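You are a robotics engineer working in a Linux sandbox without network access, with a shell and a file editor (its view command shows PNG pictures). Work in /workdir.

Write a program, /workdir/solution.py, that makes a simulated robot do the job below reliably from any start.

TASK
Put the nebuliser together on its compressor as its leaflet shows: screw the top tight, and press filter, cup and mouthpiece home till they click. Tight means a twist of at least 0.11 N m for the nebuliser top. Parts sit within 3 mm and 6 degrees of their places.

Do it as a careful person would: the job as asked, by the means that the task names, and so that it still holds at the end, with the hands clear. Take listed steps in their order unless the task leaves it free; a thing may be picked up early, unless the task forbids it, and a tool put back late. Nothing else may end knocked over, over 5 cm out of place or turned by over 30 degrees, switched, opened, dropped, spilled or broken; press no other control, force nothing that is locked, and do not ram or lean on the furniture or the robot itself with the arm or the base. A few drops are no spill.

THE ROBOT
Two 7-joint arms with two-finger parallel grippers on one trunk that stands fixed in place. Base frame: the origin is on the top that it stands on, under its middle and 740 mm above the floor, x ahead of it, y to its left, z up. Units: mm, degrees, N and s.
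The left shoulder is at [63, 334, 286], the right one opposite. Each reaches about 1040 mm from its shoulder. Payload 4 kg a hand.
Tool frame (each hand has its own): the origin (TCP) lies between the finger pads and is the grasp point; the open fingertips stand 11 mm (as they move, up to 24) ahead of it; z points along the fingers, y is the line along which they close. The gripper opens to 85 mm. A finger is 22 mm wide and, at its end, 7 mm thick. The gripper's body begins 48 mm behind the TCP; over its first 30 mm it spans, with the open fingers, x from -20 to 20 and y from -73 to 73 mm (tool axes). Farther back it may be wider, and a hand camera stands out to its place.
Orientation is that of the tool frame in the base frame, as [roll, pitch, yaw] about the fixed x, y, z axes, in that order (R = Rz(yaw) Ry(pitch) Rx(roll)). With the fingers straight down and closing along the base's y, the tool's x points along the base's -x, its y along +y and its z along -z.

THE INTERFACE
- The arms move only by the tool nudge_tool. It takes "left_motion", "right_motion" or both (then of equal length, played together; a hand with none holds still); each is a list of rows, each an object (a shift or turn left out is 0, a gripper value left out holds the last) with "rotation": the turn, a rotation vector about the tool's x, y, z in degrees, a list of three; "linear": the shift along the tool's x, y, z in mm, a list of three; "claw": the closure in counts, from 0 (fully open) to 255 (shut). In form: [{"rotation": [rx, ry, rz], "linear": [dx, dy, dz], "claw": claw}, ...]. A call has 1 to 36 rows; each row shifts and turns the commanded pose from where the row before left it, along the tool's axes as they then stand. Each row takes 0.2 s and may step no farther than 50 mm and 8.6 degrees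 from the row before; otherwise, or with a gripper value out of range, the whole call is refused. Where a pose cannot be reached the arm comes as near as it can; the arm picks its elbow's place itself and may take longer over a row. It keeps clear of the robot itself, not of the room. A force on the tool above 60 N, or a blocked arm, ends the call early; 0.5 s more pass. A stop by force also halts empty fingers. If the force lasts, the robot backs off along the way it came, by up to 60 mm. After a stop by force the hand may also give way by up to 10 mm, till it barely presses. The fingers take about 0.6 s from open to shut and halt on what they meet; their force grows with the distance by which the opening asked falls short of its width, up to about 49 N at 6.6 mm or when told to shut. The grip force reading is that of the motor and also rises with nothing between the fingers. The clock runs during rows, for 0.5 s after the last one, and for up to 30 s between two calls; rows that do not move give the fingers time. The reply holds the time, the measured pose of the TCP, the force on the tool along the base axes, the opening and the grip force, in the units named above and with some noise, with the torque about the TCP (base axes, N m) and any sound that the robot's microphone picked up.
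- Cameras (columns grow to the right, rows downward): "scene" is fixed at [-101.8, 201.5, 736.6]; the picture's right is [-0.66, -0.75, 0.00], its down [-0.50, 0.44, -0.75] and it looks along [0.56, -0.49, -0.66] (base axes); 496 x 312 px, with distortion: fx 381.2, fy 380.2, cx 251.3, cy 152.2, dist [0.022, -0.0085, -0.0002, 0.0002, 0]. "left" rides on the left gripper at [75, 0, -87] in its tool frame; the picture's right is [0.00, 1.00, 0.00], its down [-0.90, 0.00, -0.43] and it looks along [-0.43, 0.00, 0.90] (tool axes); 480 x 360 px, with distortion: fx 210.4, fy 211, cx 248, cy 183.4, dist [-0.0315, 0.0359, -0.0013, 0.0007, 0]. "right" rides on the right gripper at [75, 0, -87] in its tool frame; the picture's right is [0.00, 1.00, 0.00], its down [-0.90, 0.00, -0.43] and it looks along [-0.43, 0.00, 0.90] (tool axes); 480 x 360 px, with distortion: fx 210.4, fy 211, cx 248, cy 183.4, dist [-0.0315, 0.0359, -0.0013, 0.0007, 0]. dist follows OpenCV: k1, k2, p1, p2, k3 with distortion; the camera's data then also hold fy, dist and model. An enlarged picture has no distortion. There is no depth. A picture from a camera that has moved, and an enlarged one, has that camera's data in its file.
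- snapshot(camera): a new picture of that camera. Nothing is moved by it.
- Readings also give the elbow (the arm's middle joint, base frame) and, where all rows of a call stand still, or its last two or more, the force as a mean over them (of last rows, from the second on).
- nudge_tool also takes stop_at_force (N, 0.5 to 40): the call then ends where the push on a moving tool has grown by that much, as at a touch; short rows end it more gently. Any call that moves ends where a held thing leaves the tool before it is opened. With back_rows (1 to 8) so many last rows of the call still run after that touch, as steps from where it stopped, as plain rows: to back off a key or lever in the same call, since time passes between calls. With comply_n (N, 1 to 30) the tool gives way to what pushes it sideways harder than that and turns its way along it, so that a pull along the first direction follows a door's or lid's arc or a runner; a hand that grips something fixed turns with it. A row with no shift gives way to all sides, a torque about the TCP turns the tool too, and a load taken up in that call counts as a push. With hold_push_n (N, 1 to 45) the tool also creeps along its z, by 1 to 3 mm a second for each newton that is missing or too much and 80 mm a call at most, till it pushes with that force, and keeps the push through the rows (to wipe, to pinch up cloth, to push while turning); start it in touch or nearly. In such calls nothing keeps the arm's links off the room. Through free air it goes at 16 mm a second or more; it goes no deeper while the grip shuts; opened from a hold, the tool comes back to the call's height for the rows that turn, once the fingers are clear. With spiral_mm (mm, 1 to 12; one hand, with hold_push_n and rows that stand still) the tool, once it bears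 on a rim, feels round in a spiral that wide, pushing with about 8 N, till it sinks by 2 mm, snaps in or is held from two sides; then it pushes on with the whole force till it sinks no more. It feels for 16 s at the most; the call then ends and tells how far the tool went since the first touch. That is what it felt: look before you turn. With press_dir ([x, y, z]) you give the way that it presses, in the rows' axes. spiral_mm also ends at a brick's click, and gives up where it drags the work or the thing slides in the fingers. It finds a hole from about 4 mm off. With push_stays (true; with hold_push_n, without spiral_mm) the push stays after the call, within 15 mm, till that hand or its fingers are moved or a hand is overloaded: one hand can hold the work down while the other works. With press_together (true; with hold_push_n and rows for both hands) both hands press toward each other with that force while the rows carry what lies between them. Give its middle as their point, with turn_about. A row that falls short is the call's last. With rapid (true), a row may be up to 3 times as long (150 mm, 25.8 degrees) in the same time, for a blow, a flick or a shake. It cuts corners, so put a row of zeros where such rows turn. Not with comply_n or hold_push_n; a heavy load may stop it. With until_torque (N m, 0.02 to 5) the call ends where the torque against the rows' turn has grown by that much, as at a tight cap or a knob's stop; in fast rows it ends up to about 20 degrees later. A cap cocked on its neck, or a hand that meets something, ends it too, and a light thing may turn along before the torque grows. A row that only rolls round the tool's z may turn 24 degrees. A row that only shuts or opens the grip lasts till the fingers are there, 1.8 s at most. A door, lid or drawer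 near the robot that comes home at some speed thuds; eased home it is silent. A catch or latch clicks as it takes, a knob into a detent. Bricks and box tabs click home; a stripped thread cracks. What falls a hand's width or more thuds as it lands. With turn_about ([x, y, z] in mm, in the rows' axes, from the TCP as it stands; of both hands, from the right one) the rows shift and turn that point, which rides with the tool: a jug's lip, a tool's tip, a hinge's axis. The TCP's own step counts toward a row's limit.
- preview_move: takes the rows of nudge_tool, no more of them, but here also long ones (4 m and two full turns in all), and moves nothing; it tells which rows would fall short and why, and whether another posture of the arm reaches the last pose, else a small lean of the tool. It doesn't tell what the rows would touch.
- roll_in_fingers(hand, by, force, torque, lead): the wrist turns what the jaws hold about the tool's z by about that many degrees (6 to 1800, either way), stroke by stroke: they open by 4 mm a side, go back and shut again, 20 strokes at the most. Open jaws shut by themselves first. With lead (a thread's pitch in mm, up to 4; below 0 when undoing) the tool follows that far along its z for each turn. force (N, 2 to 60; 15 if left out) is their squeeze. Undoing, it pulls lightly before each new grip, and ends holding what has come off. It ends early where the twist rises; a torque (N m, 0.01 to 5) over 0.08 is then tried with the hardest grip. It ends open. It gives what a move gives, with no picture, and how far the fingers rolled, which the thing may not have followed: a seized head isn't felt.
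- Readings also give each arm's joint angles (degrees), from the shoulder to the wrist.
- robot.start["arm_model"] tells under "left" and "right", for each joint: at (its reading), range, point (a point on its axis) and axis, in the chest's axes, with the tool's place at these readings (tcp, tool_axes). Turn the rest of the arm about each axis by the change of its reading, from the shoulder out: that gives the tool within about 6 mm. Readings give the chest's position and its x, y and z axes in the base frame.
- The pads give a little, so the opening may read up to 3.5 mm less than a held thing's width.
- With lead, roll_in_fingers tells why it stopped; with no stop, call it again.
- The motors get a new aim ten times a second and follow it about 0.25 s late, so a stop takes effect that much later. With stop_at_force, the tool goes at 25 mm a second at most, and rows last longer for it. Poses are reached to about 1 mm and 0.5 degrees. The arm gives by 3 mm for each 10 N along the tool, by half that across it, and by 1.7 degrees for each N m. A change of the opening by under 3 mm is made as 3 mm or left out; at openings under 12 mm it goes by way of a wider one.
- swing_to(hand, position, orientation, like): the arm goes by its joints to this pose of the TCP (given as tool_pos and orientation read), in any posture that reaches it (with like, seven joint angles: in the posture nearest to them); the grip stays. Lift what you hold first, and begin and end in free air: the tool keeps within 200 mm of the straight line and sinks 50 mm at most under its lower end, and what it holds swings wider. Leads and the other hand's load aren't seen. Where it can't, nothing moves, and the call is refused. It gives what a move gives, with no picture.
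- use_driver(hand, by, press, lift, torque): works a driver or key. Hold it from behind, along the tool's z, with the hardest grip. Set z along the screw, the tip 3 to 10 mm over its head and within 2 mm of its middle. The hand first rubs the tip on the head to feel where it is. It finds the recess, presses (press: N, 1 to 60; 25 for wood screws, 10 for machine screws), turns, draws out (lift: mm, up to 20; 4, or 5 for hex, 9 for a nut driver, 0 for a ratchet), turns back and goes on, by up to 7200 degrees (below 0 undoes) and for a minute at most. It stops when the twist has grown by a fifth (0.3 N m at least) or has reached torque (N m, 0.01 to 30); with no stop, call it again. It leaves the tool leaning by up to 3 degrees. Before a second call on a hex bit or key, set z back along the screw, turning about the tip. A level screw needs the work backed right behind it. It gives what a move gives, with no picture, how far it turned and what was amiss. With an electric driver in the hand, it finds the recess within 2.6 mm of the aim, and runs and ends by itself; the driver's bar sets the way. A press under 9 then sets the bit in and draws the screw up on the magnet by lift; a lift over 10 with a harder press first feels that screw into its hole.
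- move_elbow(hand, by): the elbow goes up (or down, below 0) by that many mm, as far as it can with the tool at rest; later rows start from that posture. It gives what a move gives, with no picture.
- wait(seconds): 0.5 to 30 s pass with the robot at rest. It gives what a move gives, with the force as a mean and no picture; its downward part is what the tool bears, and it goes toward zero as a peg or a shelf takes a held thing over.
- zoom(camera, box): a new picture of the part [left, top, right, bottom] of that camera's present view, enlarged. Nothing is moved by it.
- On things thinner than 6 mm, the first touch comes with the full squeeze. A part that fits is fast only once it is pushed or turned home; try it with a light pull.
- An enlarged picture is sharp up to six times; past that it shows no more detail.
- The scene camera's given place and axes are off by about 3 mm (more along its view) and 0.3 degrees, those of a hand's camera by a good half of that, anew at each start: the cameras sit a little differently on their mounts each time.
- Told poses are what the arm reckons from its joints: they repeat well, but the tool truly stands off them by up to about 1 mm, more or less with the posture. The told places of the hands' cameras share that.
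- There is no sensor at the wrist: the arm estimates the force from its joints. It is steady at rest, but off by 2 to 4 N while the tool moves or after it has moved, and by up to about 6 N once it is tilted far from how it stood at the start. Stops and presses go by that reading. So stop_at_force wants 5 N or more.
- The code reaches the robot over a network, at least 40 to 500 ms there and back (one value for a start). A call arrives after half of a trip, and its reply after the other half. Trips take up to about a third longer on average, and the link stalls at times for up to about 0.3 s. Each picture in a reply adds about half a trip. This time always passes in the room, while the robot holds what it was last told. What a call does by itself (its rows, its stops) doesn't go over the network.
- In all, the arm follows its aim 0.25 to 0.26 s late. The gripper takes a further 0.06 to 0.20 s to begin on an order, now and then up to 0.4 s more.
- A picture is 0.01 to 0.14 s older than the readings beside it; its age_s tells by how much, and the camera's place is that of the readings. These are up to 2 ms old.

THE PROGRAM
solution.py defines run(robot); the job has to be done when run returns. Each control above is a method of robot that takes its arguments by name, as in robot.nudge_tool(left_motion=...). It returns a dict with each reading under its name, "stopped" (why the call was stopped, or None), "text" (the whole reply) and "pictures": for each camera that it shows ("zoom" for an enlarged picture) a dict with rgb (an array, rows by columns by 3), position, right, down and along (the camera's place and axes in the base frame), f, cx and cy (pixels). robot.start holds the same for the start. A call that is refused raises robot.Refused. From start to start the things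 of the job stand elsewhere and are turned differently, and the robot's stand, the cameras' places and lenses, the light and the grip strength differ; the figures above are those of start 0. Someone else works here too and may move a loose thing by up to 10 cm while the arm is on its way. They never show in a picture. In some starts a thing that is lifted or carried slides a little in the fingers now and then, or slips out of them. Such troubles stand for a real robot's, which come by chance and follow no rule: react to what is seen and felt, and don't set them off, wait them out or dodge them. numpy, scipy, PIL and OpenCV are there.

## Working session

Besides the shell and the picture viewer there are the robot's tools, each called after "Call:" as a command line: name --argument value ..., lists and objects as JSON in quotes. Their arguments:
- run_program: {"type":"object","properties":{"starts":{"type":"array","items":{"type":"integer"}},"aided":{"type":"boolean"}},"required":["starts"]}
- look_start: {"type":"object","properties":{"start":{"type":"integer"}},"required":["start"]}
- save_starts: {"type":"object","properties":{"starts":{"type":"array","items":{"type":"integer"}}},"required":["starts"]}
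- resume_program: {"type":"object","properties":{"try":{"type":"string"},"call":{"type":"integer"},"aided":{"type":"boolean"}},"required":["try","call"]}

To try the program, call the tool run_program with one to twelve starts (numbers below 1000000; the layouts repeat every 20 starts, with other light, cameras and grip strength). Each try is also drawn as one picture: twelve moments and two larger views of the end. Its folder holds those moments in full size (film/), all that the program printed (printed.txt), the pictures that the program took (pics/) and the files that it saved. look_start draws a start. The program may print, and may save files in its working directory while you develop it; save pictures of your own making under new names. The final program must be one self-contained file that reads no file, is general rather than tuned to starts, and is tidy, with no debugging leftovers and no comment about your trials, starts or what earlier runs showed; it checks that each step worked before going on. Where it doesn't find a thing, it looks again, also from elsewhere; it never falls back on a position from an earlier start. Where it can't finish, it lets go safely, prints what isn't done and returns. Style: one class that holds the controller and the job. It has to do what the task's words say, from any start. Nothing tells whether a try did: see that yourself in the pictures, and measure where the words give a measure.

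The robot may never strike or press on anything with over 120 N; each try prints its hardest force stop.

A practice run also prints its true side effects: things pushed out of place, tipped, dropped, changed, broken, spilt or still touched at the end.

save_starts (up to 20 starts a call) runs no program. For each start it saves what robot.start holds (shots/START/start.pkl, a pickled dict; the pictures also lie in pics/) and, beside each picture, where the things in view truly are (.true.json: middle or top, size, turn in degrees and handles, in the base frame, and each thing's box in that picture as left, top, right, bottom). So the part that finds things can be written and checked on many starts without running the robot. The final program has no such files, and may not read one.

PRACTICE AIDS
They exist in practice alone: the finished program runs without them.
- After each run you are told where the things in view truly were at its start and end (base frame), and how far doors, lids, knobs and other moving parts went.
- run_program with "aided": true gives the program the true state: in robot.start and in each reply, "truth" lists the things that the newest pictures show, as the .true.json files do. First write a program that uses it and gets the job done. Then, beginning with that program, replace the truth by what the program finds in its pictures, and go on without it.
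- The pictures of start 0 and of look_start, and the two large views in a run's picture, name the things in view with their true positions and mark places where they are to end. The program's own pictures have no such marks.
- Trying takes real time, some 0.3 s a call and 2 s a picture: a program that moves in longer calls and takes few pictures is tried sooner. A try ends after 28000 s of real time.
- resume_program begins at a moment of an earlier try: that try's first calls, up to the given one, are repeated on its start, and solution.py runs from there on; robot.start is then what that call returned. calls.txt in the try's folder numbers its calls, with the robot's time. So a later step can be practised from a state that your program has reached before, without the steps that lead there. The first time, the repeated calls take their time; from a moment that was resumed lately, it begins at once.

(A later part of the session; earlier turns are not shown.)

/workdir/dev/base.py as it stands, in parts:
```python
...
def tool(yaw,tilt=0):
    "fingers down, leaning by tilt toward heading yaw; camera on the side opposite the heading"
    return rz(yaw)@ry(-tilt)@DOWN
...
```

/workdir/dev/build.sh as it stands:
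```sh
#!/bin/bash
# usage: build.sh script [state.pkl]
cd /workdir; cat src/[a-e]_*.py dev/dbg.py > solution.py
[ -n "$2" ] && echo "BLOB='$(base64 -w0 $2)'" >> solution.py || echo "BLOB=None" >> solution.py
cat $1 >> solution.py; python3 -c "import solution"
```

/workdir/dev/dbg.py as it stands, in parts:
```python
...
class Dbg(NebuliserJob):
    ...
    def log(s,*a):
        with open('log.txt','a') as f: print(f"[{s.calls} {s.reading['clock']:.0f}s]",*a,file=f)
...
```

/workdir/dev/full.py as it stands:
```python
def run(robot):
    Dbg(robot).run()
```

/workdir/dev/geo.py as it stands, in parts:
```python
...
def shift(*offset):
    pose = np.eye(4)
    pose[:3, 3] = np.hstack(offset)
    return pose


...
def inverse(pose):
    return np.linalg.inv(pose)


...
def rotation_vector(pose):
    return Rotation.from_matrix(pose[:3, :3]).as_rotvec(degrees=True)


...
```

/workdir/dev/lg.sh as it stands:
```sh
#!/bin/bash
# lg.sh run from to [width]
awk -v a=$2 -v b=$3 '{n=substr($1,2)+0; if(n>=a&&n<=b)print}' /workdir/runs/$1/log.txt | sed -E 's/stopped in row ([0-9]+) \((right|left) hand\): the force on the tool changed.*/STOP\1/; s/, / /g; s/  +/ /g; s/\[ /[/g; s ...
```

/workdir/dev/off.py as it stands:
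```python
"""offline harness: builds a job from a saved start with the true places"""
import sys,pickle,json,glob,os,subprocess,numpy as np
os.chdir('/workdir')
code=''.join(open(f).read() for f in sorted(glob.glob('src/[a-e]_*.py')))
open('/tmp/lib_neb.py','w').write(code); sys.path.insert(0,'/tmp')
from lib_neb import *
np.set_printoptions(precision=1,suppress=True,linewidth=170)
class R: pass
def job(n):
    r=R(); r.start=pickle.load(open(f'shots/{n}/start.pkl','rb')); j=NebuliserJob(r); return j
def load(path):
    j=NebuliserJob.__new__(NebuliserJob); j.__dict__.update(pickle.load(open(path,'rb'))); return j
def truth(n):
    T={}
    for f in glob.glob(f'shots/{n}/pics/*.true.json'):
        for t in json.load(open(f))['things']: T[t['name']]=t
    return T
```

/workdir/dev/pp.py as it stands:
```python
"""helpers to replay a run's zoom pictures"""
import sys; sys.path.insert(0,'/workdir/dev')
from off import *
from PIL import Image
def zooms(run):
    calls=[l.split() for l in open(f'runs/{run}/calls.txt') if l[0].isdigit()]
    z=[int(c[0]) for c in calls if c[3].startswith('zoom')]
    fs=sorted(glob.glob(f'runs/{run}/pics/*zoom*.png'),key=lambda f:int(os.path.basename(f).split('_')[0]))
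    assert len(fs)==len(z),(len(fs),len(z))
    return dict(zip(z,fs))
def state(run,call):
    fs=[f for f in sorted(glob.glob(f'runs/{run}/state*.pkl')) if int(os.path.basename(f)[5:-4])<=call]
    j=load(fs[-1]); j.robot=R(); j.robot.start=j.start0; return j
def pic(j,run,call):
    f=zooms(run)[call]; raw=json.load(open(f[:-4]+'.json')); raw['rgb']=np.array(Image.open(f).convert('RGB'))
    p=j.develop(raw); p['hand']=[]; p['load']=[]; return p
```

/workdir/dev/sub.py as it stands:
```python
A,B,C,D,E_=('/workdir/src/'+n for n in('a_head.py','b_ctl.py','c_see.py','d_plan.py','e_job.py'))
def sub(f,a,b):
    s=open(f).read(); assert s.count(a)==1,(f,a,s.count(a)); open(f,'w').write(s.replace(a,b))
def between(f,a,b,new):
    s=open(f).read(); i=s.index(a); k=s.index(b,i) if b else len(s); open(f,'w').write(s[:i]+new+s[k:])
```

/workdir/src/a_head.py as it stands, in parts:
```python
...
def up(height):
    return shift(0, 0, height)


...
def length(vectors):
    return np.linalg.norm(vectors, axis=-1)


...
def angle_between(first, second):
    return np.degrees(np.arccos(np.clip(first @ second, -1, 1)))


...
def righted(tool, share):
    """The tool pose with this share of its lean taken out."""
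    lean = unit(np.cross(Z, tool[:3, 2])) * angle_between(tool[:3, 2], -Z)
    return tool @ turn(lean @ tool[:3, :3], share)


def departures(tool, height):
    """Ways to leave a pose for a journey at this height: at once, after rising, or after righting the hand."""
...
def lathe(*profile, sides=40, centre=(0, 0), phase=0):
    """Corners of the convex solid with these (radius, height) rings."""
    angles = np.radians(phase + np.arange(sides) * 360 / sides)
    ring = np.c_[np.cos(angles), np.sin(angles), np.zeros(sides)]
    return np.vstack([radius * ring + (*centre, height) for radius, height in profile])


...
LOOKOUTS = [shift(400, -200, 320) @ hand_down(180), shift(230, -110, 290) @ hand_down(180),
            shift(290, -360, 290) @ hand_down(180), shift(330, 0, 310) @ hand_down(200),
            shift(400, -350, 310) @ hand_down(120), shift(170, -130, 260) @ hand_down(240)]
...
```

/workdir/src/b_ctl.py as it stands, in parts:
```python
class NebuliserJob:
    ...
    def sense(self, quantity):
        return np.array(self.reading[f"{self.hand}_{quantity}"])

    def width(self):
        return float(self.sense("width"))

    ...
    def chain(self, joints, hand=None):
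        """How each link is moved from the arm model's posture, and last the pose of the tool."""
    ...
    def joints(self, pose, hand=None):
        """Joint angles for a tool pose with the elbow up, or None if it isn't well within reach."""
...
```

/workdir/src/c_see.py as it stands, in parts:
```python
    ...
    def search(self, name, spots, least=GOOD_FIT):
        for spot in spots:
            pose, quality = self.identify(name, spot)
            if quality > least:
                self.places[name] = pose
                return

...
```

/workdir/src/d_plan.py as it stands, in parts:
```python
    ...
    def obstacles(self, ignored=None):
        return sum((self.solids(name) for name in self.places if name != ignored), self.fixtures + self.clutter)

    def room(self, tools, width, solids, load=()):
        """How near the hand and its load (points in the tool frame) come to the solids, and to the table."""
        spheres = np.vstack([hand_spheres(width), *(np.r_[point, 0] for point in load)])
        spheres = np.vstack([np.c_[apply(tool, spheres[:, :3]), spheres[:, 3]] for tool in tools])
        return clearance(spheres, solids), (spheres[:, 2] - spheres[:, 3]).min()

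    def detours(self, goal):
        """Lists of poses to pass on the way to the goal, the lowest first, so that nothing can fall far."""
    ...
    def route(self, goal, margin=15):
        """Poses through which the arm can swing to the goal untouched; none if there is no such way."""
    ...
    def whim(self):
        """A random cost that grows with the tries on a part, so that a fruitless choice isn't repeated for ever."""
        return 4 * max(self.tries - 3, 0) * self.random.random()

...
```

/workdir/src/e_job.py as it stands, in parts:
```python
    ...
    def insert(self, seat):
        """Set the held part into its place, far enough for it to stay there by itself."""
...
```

```bash
cd /workdir && dev/lg.sh 031_start52 186 222 170; echo;  dev/lg.sh 031_start57 140 300 150 | grep -vE "ID cup q0.[0-5]"
```

```text
[186] nudge stop [221.3 -152.4 141.3] [179.8 7.5 -97.0] F [0.6 0.3 1.9] Tz -0.05 w 36.8 39.2 ['STOP7
[187] FIT conf comp q0.89 [-0.3 -0.2 -0. ] [0. 0. -0.] err [-0.4 0.9 -0. ] tilt 0/0
[188] FIT hold cup q0.78 [-0. -0.1 -0.2] [0.4 1.9 0.3] err [-0.6 1.1 -2.2] tilt 2/2 yaw -0.6
[189] nudge hold spir pres [219.2 -152.4 132.2] [-179.3 7.1 -98.5] F [-2.5 -2.0 9.2] Tz -0.08 w 36.8 39.1 ['the left tool went since the first touch: [-2.1 0.3 0.0]']
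[190] FIT conf comp q0.86 [-1.2 -1.3 0. ] [0. -0. -1.6] err [-0.5 0.6 0. ] tilt 0/0
[191] FIT hold cup q0.61 [0. 0.1 0.1] [-0. -0. -0.] err [-0.3 1. -2.3] tilt 2/3 yaw -0.3
[192] nudge [219.1 -152.5 132.3] [-179.3 7.1 -98.5] F [0.3 1.1 1.1] Tz -0.03 w 49.6 0.0 
[193] nudge [219.3 -157.3 196.7] [-179.3 7.5 -99.3] F [-0.8 -0.8 1.5] Tz -0.11 w 49.6 0.2 
[193] >> press cup
[194] swing [219.9 -152.3 230.0] [180.0 0.0 -71.5] F [0.9 -1.5 -0.3] Tz -0.04 w 49.6 0.1 
[195] FIT conf comp q0.86 [-0.4 -0.2 0. ] [-0. -0. 0.1] err [-0.9 0.4 0. ] tilt 0/0
[196] FIT insp cup q0.88 [0. -0.1 1.6] [-0. 0. -0.] err [-0.7 0.2 0.6] tilt 0/0 yaw -0.4
[197] nudge [219.4 -152.3 229.6] [180.0 0.1 -71.6] F [0.8 -1.5 0.4] Tz -0.03 w 27.6 0.1 
[198] nudge stop [219.4 -152.2 167.3] [180.0 0.1 -71.6] F [2.5 0.1 1.9] Tz 0.02 w 27.6 0.0 
[199] FIT conf comp q0.86 [0.3 -0.1 -0. ] [0. -0. 0.1] err [-0.6 0.3 0. ] tilt 0/0
[200] nudge [219.5 -152.5 163.7] [180.0 0.1 -71.6] F [2.7 -0.5 1.7] Tz 0.02 w 27.6 0.0 
[201] nudge [219.7 -153.1 160.9] [180.0 0.0 -71.6] F [1.3 -1.7 1.2] Tz 0.04 w 27.6 0.1 
[202] nudge [219.7 -153.2 160.8] [180.0 -0.1 -71.6] F [1.2 -1.3 5.3] Tz 0.02 w 27.6 0.2 
[203] nudge [219.7 -153.5 160.7] [-180.0 -0.2 -71.6] F [1.0 -0.6 10.1] Tz 0.03 w 28.0 0.4 
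[204] nudge [219.5 -153.6 160.7] [-179.9 -0.2 -71.6] F [0.5 1.4 15.5] Tz 0.0 w 28.0 1.3 
[205] nudge [219.4 -153.6 160.6] [-179.9 -0.4 -71.6] F [0.8 1.3 18.5] Tz -0.01 w 28.4 1.7 
[206] nudge [219.4 -153.7 160.5] [-179.9 -0.4 -71.6] F [0.5 2.6 23.5] Tz -0.03 w 28.4 3.6 
[207] nudge [219.3 -154.0 160.2] [-179.8 -0.6 -71.6] F [0.8 2.6 28.0] Tz -0.02 w 28.8 4.2 
[208] nudge [219.3 -153.4 157.0] [-179.8 -0.6 -71.6] F [0.3 5.7 29.9] Tz -0.01 w 40.7 7.6 ['heard: snap']
[209] nudge [219.4 -152.1 162.0] [-180.0 -0.2 -71.5] F [0.3 -0.3 1.5] Tz -0.01 w 28.4 0.0 ['stopped in row 4 (left hand): the held thing left the tool; the commanded pose
[210] nudge [219.2 -152.7 229.6] [-180.0 -0.2 -71.5] F [0.9 0.4 0.3] Tz 0.01 w 28.4 0.0 
[210] !! the cup didn't click home
[210] >> back_off
[211] nudge [219.2 -152.7 229.5] [-180.0 -0.2 -71.5] F [0.9 0.3 0.3] Tz 0.01 w 28.4 0.0 
[211] >> advance cup
[211] >> survey
[212] swing [229.8 -109.7 289.9] [179.7 0.1 -0.2] F [-0.5 -0.8 1.0] Tz -0.04 w 28.4 0.0 
[214] FIT conf top q0.90 [-2.6 -3.1 -0.1] [0. -0. -0.] err [0. -0.6 -0.5] tilt 0/0
[215] FIT conf baff q0.93 [0.1 0.8 0. ] [-0. 0. -0.] err [-0.5 -0.3 0. ] tilt 0/0
[216] FIT conf mout q0.93 [0.3 0.5 0. ] [0. -0. -0.] err [0.4 0.2 0.5] tilt 90/90
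[217] FIT conf comp q0.91 [0.3 -0.4 -0.1] [0. 0. -0.] err [-0.3 -0.1 -0.1] tilt 0/0
[217] >> press cup
[218] swing [219.9 -153.0 229.9] [180.0 0.2 -71.5] F [0.7 -0.7 0.4] Tz 0.1 w 28.4 0.0 
[219] FIT conf comp q0.87 [-0.3 0.6 0. ] [0. -0. 0.1] err [-0.6 0.5 -0. ] tilt 0/0
[220] FIT insp cup q0.89 [-0.1 -0. 0.6] [0. -0. -0.] err [-0.5 0.3 0.6] tilt 0/0 yaw -0.3
[221] nudge [219.9 -153.0 230.0] [180.0 0.2 -71.5] F [0.6 -0.7 0.2] Tz 0.1 w 28.4 0.0 
[222] nudge stop [219.8 -152.3 166.2] [180.0 0.2 -71.5] F [1.9 -0.2 0.3] Tz 0.06 w 28.4 0.0 

[140] nudge stop [341.4 -323.5 87.2] [-179.9 0.1 -4.6] F [-1.7 -0.4 0.5] Tz 0.08 w 49.9 0.1 
[141] FIT conf cup q0.77 [-0.1 0. -0. ] [0. -0. 1.2] err [-0. 0.5 -0. ] tilt 0/0 yaw 2.6
[142] nudge stop [342.1 -323.5 52.7] [-179.9 0.1 -3.6] F [-1.1 -0.5 1.1] Tz -0.03 w 49.9 0.1 
[143] FIT conf cup q0.87 [-0.1 -0.1 -0.1] [0. 0. -0.6] err [-0.1 0.4 -0.1] tilt 0/0 yaw 2.0
[144] nudge [342.2 -323.5 52.9] [-179.9 0.1 -3.6] F [-1.2 -0.5 1.3] Tz -0.05 w 36.8 36.9 
[145] FIT conf cup q0.80 [-0. 0.1 0. ] [0. 0. 0.4] err [-0.2 -0.5 -0. ] tilt 0/0 yaw 2.3
[146] nudge stop [342.2 -323.4 87.7] [-179.9 0.1 -3.6] F [-0.5 -0.4 -1.6] Tz -0.24 w 36.8 37.4 
[147] FIT hold cup q0.87 [-0.2 -0.1 0.3] [0.7 0.6 -2.1] err [-0.4 -0.5 0. ] tilt 1/0 yaw 0.3
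[147] >> insert
[148] swing [342.4 -323.4 120.5] [-179.9 0.1 -3.6] F [-1.0 -0.2 0.0] Tz -0.07 w 36.8 36.7 
[149] swing [332.4 -61.0 179.8] [179.9 -0.8 15.7] F [0.1 -1.5 0.2] Tz -0.09 w 29.3 0.0 ['stopped (right hand): the held thing left the tool; the comma
[149] !! the cup has slipped out of the hand
[149] >> back_off
[150] nudge [332.5 -61.1 179.7] [179.9 -0.7 15.7] F [0.1 -1.5 0.2] Tz -0.08 w 29.3 0.1 
[150] >> advance cup
[150] >> survey
[151] swing [400.5 -200.2 320.4] [-179.8 -0.2 0.2] F [-2.4 1.1 -0.5] Tz -0.22 w 29.3 0.1 
[153] FIT conf top q0.87 [0.1 0.2 0. ] [0. 0. 0.] err [-0.5 -0.2 -0.5] tilt 0/0
[154] FIT conf mout q0.84 [-0.1 0.1 -0. ] [-0.1 -0. -0. ] err [0.4 0.7 0.5] tilt 90/90
[155] FIT conf baff q0.92 [-0. -0. 0.] [-0. -0. 0.] err [0.5 -0.4 -0. ] tilt 0/0
[156] FIT conf comp q0.80 [-0.1 0. 0. ] [-0. -0. 0.1] err [0.2 0.1 -0. ] tilt 0/0
[163] swing [229.9 -110.0 290.1] [179.9 0.0 -0.2] F [-0.6 -1.0 0.0] Tz -0.02 w 29.3 0.0 
[165] FIT conf top q0.89 [-0.5 -0.6 -0. ] [-0. 0. 0.] err [-0.9 -0.8 -0.5] tilt 0/0
[166] FIT conf baff q0.96 [-0.6 -0.1 0. ] [-0. -0. 0.] err [-0.1 -0.6 0. ] tilt 0/0
[167] FIT conf comp q0.89 [-0.2 -0.5 -0. ] [0. -0. -0.1] err [0. -0.3 -0.1] tilt 0/0
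[174] swing [289.9 -360.1 290.3] [179.9 0.0 -0.1] F [-0.1 0.8 0.0] Tz -0.05 w 29.3 0.1 
[176] FIT conf top q0.92 [0.8 0.5 0. ] [0. -0. -0.] err [-0.1 -0.3 -0.5] tilt 0/0
[177] FIT conf baff q0.93 [0.7 -0.2 -0. ] [-0. -0. 0.] err [0.6 -0.7 -0. ] tilt 0/0
[178] FIT conf comp q0.79 [0.7 0.7 -0.1] [0. 0. 0.1] err [0.7 0.3 -0.1] tilt 0/0
[185] swing [329.7 -0.1 309.5] [-180.0 0.0 19.9] F [-0.2 -1.6 0.2] Tz -0.06 w 29.3 0.0 
[187] FIT conf top q0.91 [-0.6 -0.2 -0. ] [0. 0. -0.] err [-0.7 -0.4 -0.5] tilt 0/0
[188] FIT conf comp q0.90 [-0.3 -0.3 0.1] [0. -0. -0.] err [0.4 0. -0. ] tilt 0/0
[191] ID cup q0.60 [360.8 -476.5 19. ] tilt 90
[195] swing [399.6 -350.2 310.1] [-179.7 0.0 -59.8] F [-0.5 -0.1 0.3] Tz -0.1 w 29.3 0.0 
[197] FIT conf baff q0.92 [-0.4 1.1 0. ] [-0. 0. -0.] err [0.2 0.4 -0. ] tilt 0/0
[198] FIT conf top q0.91 [0.4 0.5 0. ] [0. -0. -0.] err [-0.3 0. -0.5] tilt 0/0
[205] swing [169.6 -130.4 260.1] [-179.9 0.0 60.0] F [0.9 0.1 -0.6] Tz 0.03 w 29.3 0.1 
[207] FIT conf baff q0.98 [0.2 -2. 0. ] [-0. -0. 0.] err [0.4 -1.6 0. ] tilt 0/0
[208] FIT conf top q0.91 [-0.2 -1.4 -0. ] [-0. -0. -0.] err [-0.4 -1.3 -0.5] tilt 0/0
[214] >> press cup
[215] swing [333.5 -62.0 229.5] [-179.8 -0.1 44.6] F [-1.4 -0.7 0.0] Tz -0.12 w 29.3 0.0 
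[216] FIT conf comp q0.89 [0.2 0. 0.1] [0. -0. 0.] err [0.6 0.1 0.1] tilt 0/0
[217] FIT inspect cup q0.74 [6.5 -10.9 2. ] [-3.1 -1.4 -1.1] err [0.1 -0.6 -3.9] tilt 3/0 yaw -2.8
[217] FIT insp cup q0.74 [6.5 -10.9 10. ] [-3.1 -1.4 -1.1] err [0.1 -0.6 -3.9] tilt 3/0 yaw -2.8
[217] !! the cup doesn't sit in its place
[217] >> back_off
[218] nudge [333.6 -61.7 230.1] [-179.9 -0.3 44.6] F [-1.2 -0.8 -0.3] Tz -0.13 w 29.3 0.0 
[218] >> advance cup
[218] >> survey
[219] swing [230.1 -110.3 290.1] [-179.9 0.0 0.0] F [-0.8 -0.3 -0.4] Tz -0.04 w 29.3 0.2 
[221] FIT conf baff q0.96 [-0.5 1. 0. ] [-0. -0. 0.] err [-0.1 -0.6 0. ] tilt 0/0
[222] FIT conf top q0.88 [-0.3 0.5 0. ] [0. 0. 0.] err [-0.8 -0.8 -0.5] tilt 0/0
[223] FIT conf comp q0.89 [-0.5 -0.4 -0.2] [0. -0. -0.] err [0.1 -0.3 -0.1] tilt 0/0
[230] swing [290.0 -360.1 290.2] [-179.9 0.0 0.0] F [-0.2 0.8 -0.4] Tz 0.11 w 29.3 0.0 
[232] FIT conf baff q0.93 [0.6 -0.1 -0. ] [-0. -0. 0.] err [0.5 -0.7 -0. ] tilt 0/0
[233] FIT conf top q0.87 [0.7 0.5 0. ] [0. -0. -0.] err [-0.1 -0.4 -0.5] tilt 0/0
[234] FIT conf comp q0.79 [0.7 0.6 -0.1] [0. 0. 0.1] err [0.9 0.3 -0.1] tilt 0/0
[241] swing [330.1 0.5 310.2] [-180.0 0.1 20.1] F [0.0 -1.1 0.9] Tz 0.15 w 29.3 0.1 
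[243] FIT conf top q0.91 [-1. -0.2 -0. ] [0. 0. -0.] err [-1.1 -0.6 -0.5] tilt 0/0
[244] FIT conf comp q0.90 [-0.7 -0.5 0.1] [0. -0. -0.] err [0.2 -0.2 -0. ] tilt 0/0
[249] ID cup q0.62 [360.8 -476.2 19. ] tilt 90
[251] swing [399.7 -350.2 310.2] [179.9 0.3 -60.0] F [-0.6 0.2 -1.1] Tz -0.06 w 29.3 0.0 
[253] FIT conf baff q0.93 [-0.4 0.8 0. ] [-0. 0. -0.] err [0.1 0. -0. ] tilt 0/0
[254] FIT conf top q0.93 [0.9 0.5 0. ] [0. 0. -0.] err [-0.2 -0.1 -0.5] tilt 0/0
[261] swing [170.0 -130.0 260.0] [180.0 0.1 59.9] F [-0.2 -1.4 0.2] Tz -0.16 w 29.3 0.0 
[263] FIT conf baff q0.99 [0.2 -0.8 0. ] [-0. -0. 0.] err [0.3 -0.8 0. ] tilt 0/0
[264] FIT conf top q0.90 [-0.1 -1. -0. ] [-0. -0. -0.] err [-0.3 -1.2 -0.5] tilt 0/0
[271] swing [399.7 -200.4 319.8] [-179.8 -0.1 -0.2] F [-1.7 0.3 -0.3] Tz -0.14 w 29.3 0.1 
[273] FIT conf mout q0.82 [0.1 -0.2 0. ] [0.1 0. -0. ] err [0.6 0.5 0.5] tilt 90/90
[274] FIT conf comp q0.80 [0.1 0.2 -0. ] [-0. -0. 0.1] err [0.3 -0. -0. ] tilt 0/0
[275] FIT conf baff q0.92 [-0.1 0.5 -0. ] [-0. 0. -0.] err [0.2 -0.3 -0. ] tilt 0/0
[276] FIT conf top q0.88 [-0.3 0.9 0. ] [0. 0. 0.] err [-0.7 -0.3 -0.5] tilt 0/0
[282] >> press cup
[283] swing [333.4 -61.3 229.3] [179.8 0.2 44.6] F [-1.1 -1.0 1.0] Tz -0.18 w 29.3 0.1 
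[284] FIT conf comp q0.91 [0.1 0.1 0.1] [0. -0. -0.1] err [0.4 0.1 0.1] tilt 0/0
[285] FIT inspect cup q0.73 [6.4 -11. 1.9] [-3.1 -1.4 -0.8] err [-0.2 -0.8 -4.1] tilt 3/0 yaw -2.5
[285] FIT insp cup q0.73 [6.4 -11. 9.9] [-3.1 -1.4 -0.8] err [-0.2 -0.8 -4.1] tilt 3/0 yaw -2.5
[285] !! the cup doesn't sit in its place
[285] >> back_off
[286] nudge [333.7 -61.7 229.7] [179.9 0.1 44.5] F [-0.9 -1.0 0.7] Tz -0.17 w 29.3 0.1 
[286] >> advance cup
[286] >> survey
[287] swing [289.6 -360.2 289.5] [-179.7 -0.1 0.0] F [-0.2 -0.1 0.5] Tz 0.11 w 29.3 0.1 
[289] FIT conf baff q0.92 [0.1 -0.5 -0. ] [-0. -0. 0.] err [0.4 -0.9 -0. ] tilt 0/0
[290] FIT conf top q0.90 [0.4 -0.2 0. ] [0. -0. -0.] err [-0.2 -0.5 -0.5] tilt 0/0
[291] FIT conf comp q0.79 [0.3 0.2 -0.2] [0. 0. 0.1] err [0.7 0.3 -0.1] tilt 0/0
[291] >> best_grasp cup
[291] -> lean 13 w 38 cpu 1.4 [43. 31. -0. 100. 1. 63. 1.]
[291] >> pick cup
[292] nudge [290.0 -359.9 289.5] [-179.8 0.0 0.0] F [-0.2 -0.1 0.4] Tz 0.11 w 49.9 0.0 
[293] swing [352.7 -57.6 208.2] [179.4 13.3 44.7] F [-0.5 -1.2 0.0] Tz 0.11 w 49.9 0.0 
[294] FIT conf cup q0.62 [-0.8 -0.6 0.1] [-0.1 0.2 -1. ] err [-1. -1.3 -4. ] tilt 3/0 yaw -3.6
[296] nudge stop [347.7 -65.2 173.9] [179.6 13.6 41.5] F [-0.8 -0.6 0.2] Tz -0.06 w 49.9 0.0 
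[297] FIT conf cup q0.58 [-0.8 -0.2 0.1] [-0.2 0.4 -2.4] err [-1.7 -1.5 -3.9] tilt 3/0 yaw -5.9
[298] nudge stop [341.0 -71.0 140.0] [179.9 13.6 38.9] F [-0.7 -1.0 1.0] Tz 0.11 w 49.9 0.0 
[299] FIT conf cup q0.58 [-0. 0.3 0.1] [-0. 0.1 2.8] err [-1.7 -1.2 -3.9] tilt 3/0 yaw -3.2
[300] nudge [341.0 -70.9 140.2] [179.9 13.6 38.9] F [-0.7 -1.1 1.0] Tz 0.09 w 37.7 36.9 
```

```bash
cd /workdir && ls runs/031_start72/state*; cat > dev/x6.py <<'E'
from pp import *
j=state('031_start72',106)
print(j.sense('joint angles'), j.joints(j.tool()), j.tool()[:3,3], j.arms['right']['range'].T)
S=j.obstacles()
print('room',j.room([j.tool()],j.width(),S))
for k,s in enumerate(S):
    r=j.room([j.tool()],j.width(),[s])[0]
    if r<40: print(k,round(r,1),inverse(s[0])[:3,3],s[1])
for h in (0,85,120,170,230,300):
    for w in departures(j.tool(),h):
        print(h,[(j.joints(p),np.round(j.room([p],j.width(),S),1)) for p in w])
print(j.joints(LOOKOUTS[0]))
E
python3 dev/x6.py; head -3 runs/031_start47/calls.txt; sed -n 95,104p runs/031_start47/calls.txt | cut -c1-200
```

```text
runs/031_start72/state004.pkl
runs/031_start72/state040.pkl
runs/031_start72/state055.pkl
runs/031_start72/state070.pkl
runs/031_start72/state081.pkl
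runs/031_start72/state097.pkl
runs/031_start72/state105.pkl
runs/031_start72/state106.pkl
runs/031_start72/state107.pkl
runs/031_start72/state108.pkl
runs/031_start72/state109.pkl
runs/031_start72/state110.pkl
runs/031_start72/state111.pkl
runs/031_start72/state112.pkl
runs/031_start72/state113.pkl
runs/031_start72/state114.pkl
runs/031_start72/state115.pkl
runs/031_start72/state116.pkl
runs/031_start72/state117.pkl
runs/031_start72/state118.pkl
[-40.8  71.6 -15.6  73.4 -12.8 100.2 156.8] [-32.8  70.   -0.   73.9 -22.  103.2 166.7] [ 384.7 -404.6   68. ] [[-175. -126. -175.    2. -175. -117. -175.]
 [ 175.  126.  175.  145.  175.  117.  175.]]
room (np.float64(24.83230037125118), np.float64(38.56129911774546))
8 24.8 [ 554.9 -136.3   42.8] [100. 235. 205.]
0 []
0 [(array([-27.5,  45.5,  -0. , 100. , -17.1,  67. , 163.4]), array([29.4, 45.2])), (array([-12.9,  27.4,  -0. , 126.3,   0. ,  26.3, 137.6]), array([44.3, 46.6]))]
85 []
85 [(array([-32.8,  68.1,  -0. ,  74.7, -22.1, 104.3, 166.3]), array([30.6, 55.6]))]
85 [(array([-27.5,  43.6,  -0. ,  99.7, -16.8,  69.2, 162.7]), array([29.4, 62.2])), (array([-12.9,  24.9,  -0. , 125.4,   0. ,  29.7, 137.6]), array([52.2, 63.6]))]
120 []
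120 [(array([-32.8,  64.3,  -0. ,  75.9, -22.4, 106.7, 165.2]), array([10.9, 90.6]))]
120 [(array([-27.5,  43.2,  -0. ,  99.6, -16.8,  69.5, 162.6]), array([29.4, 65.2])), (array([-12.9,  20.1,  -0. , 123.1,   0. ,  36.8, 137.6]), array([68.4, 98.6]))]
170 []
170 [(array([-32.8,  59.1,  -0. ,  76.6, -23. , 110.8, 163.4]), array([-32.5, 140.6]))]
170 [(array([-27.5,  43.2,  -0. ,  99.6, -16.8,  69.5, 162.6]), array([29.4, 65.2])), (array([-12.9,  14.2,  -0. , 118.8,   0. ,  47. , 137.6]), array([ 91.6, 148.6]))]
230 []
230 [(None, array([-35.7, 200.6]))]
230 [(array([-27.5,  43.2,  -0. ,  99.6, -16.8,  69.5, 162.6]), array([29.4, 65.2])), (array([-12.9,   8.7,  -0. , 112.4,   0. ,  58.9, 137.6]), array([114.8, 208.6]))]
300 []
300 [(None, array([-35.7, 270.6]))]
300 [(array([-27.5,  43.2,  -0. ,  99.6, -16.8,  69.5, 162.6]), array([29.4, 65.2])), (array([-12.9,   4.6,  -0. , 103.2,   0. ,  72.3, 137.6]), array([114.8, 278.6]))]
[ 20.9   7.9  -0.   95.5   0.   76.6 -21. ]
1 3.1 s swing_to
2 7.0 s swing_to
3 10.8 s swing_to
95 122.0 s nudge_tool
96 122.2 s zoom
97 128.2 s swing_to
98 129.2 s nudge_tool
99 131.6 s swing_to
100 131.8 s zoom
101 132.1 s zoom
102 132.4 s zoom
103 132.7 s zoom
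104 133.0 s zoom
```

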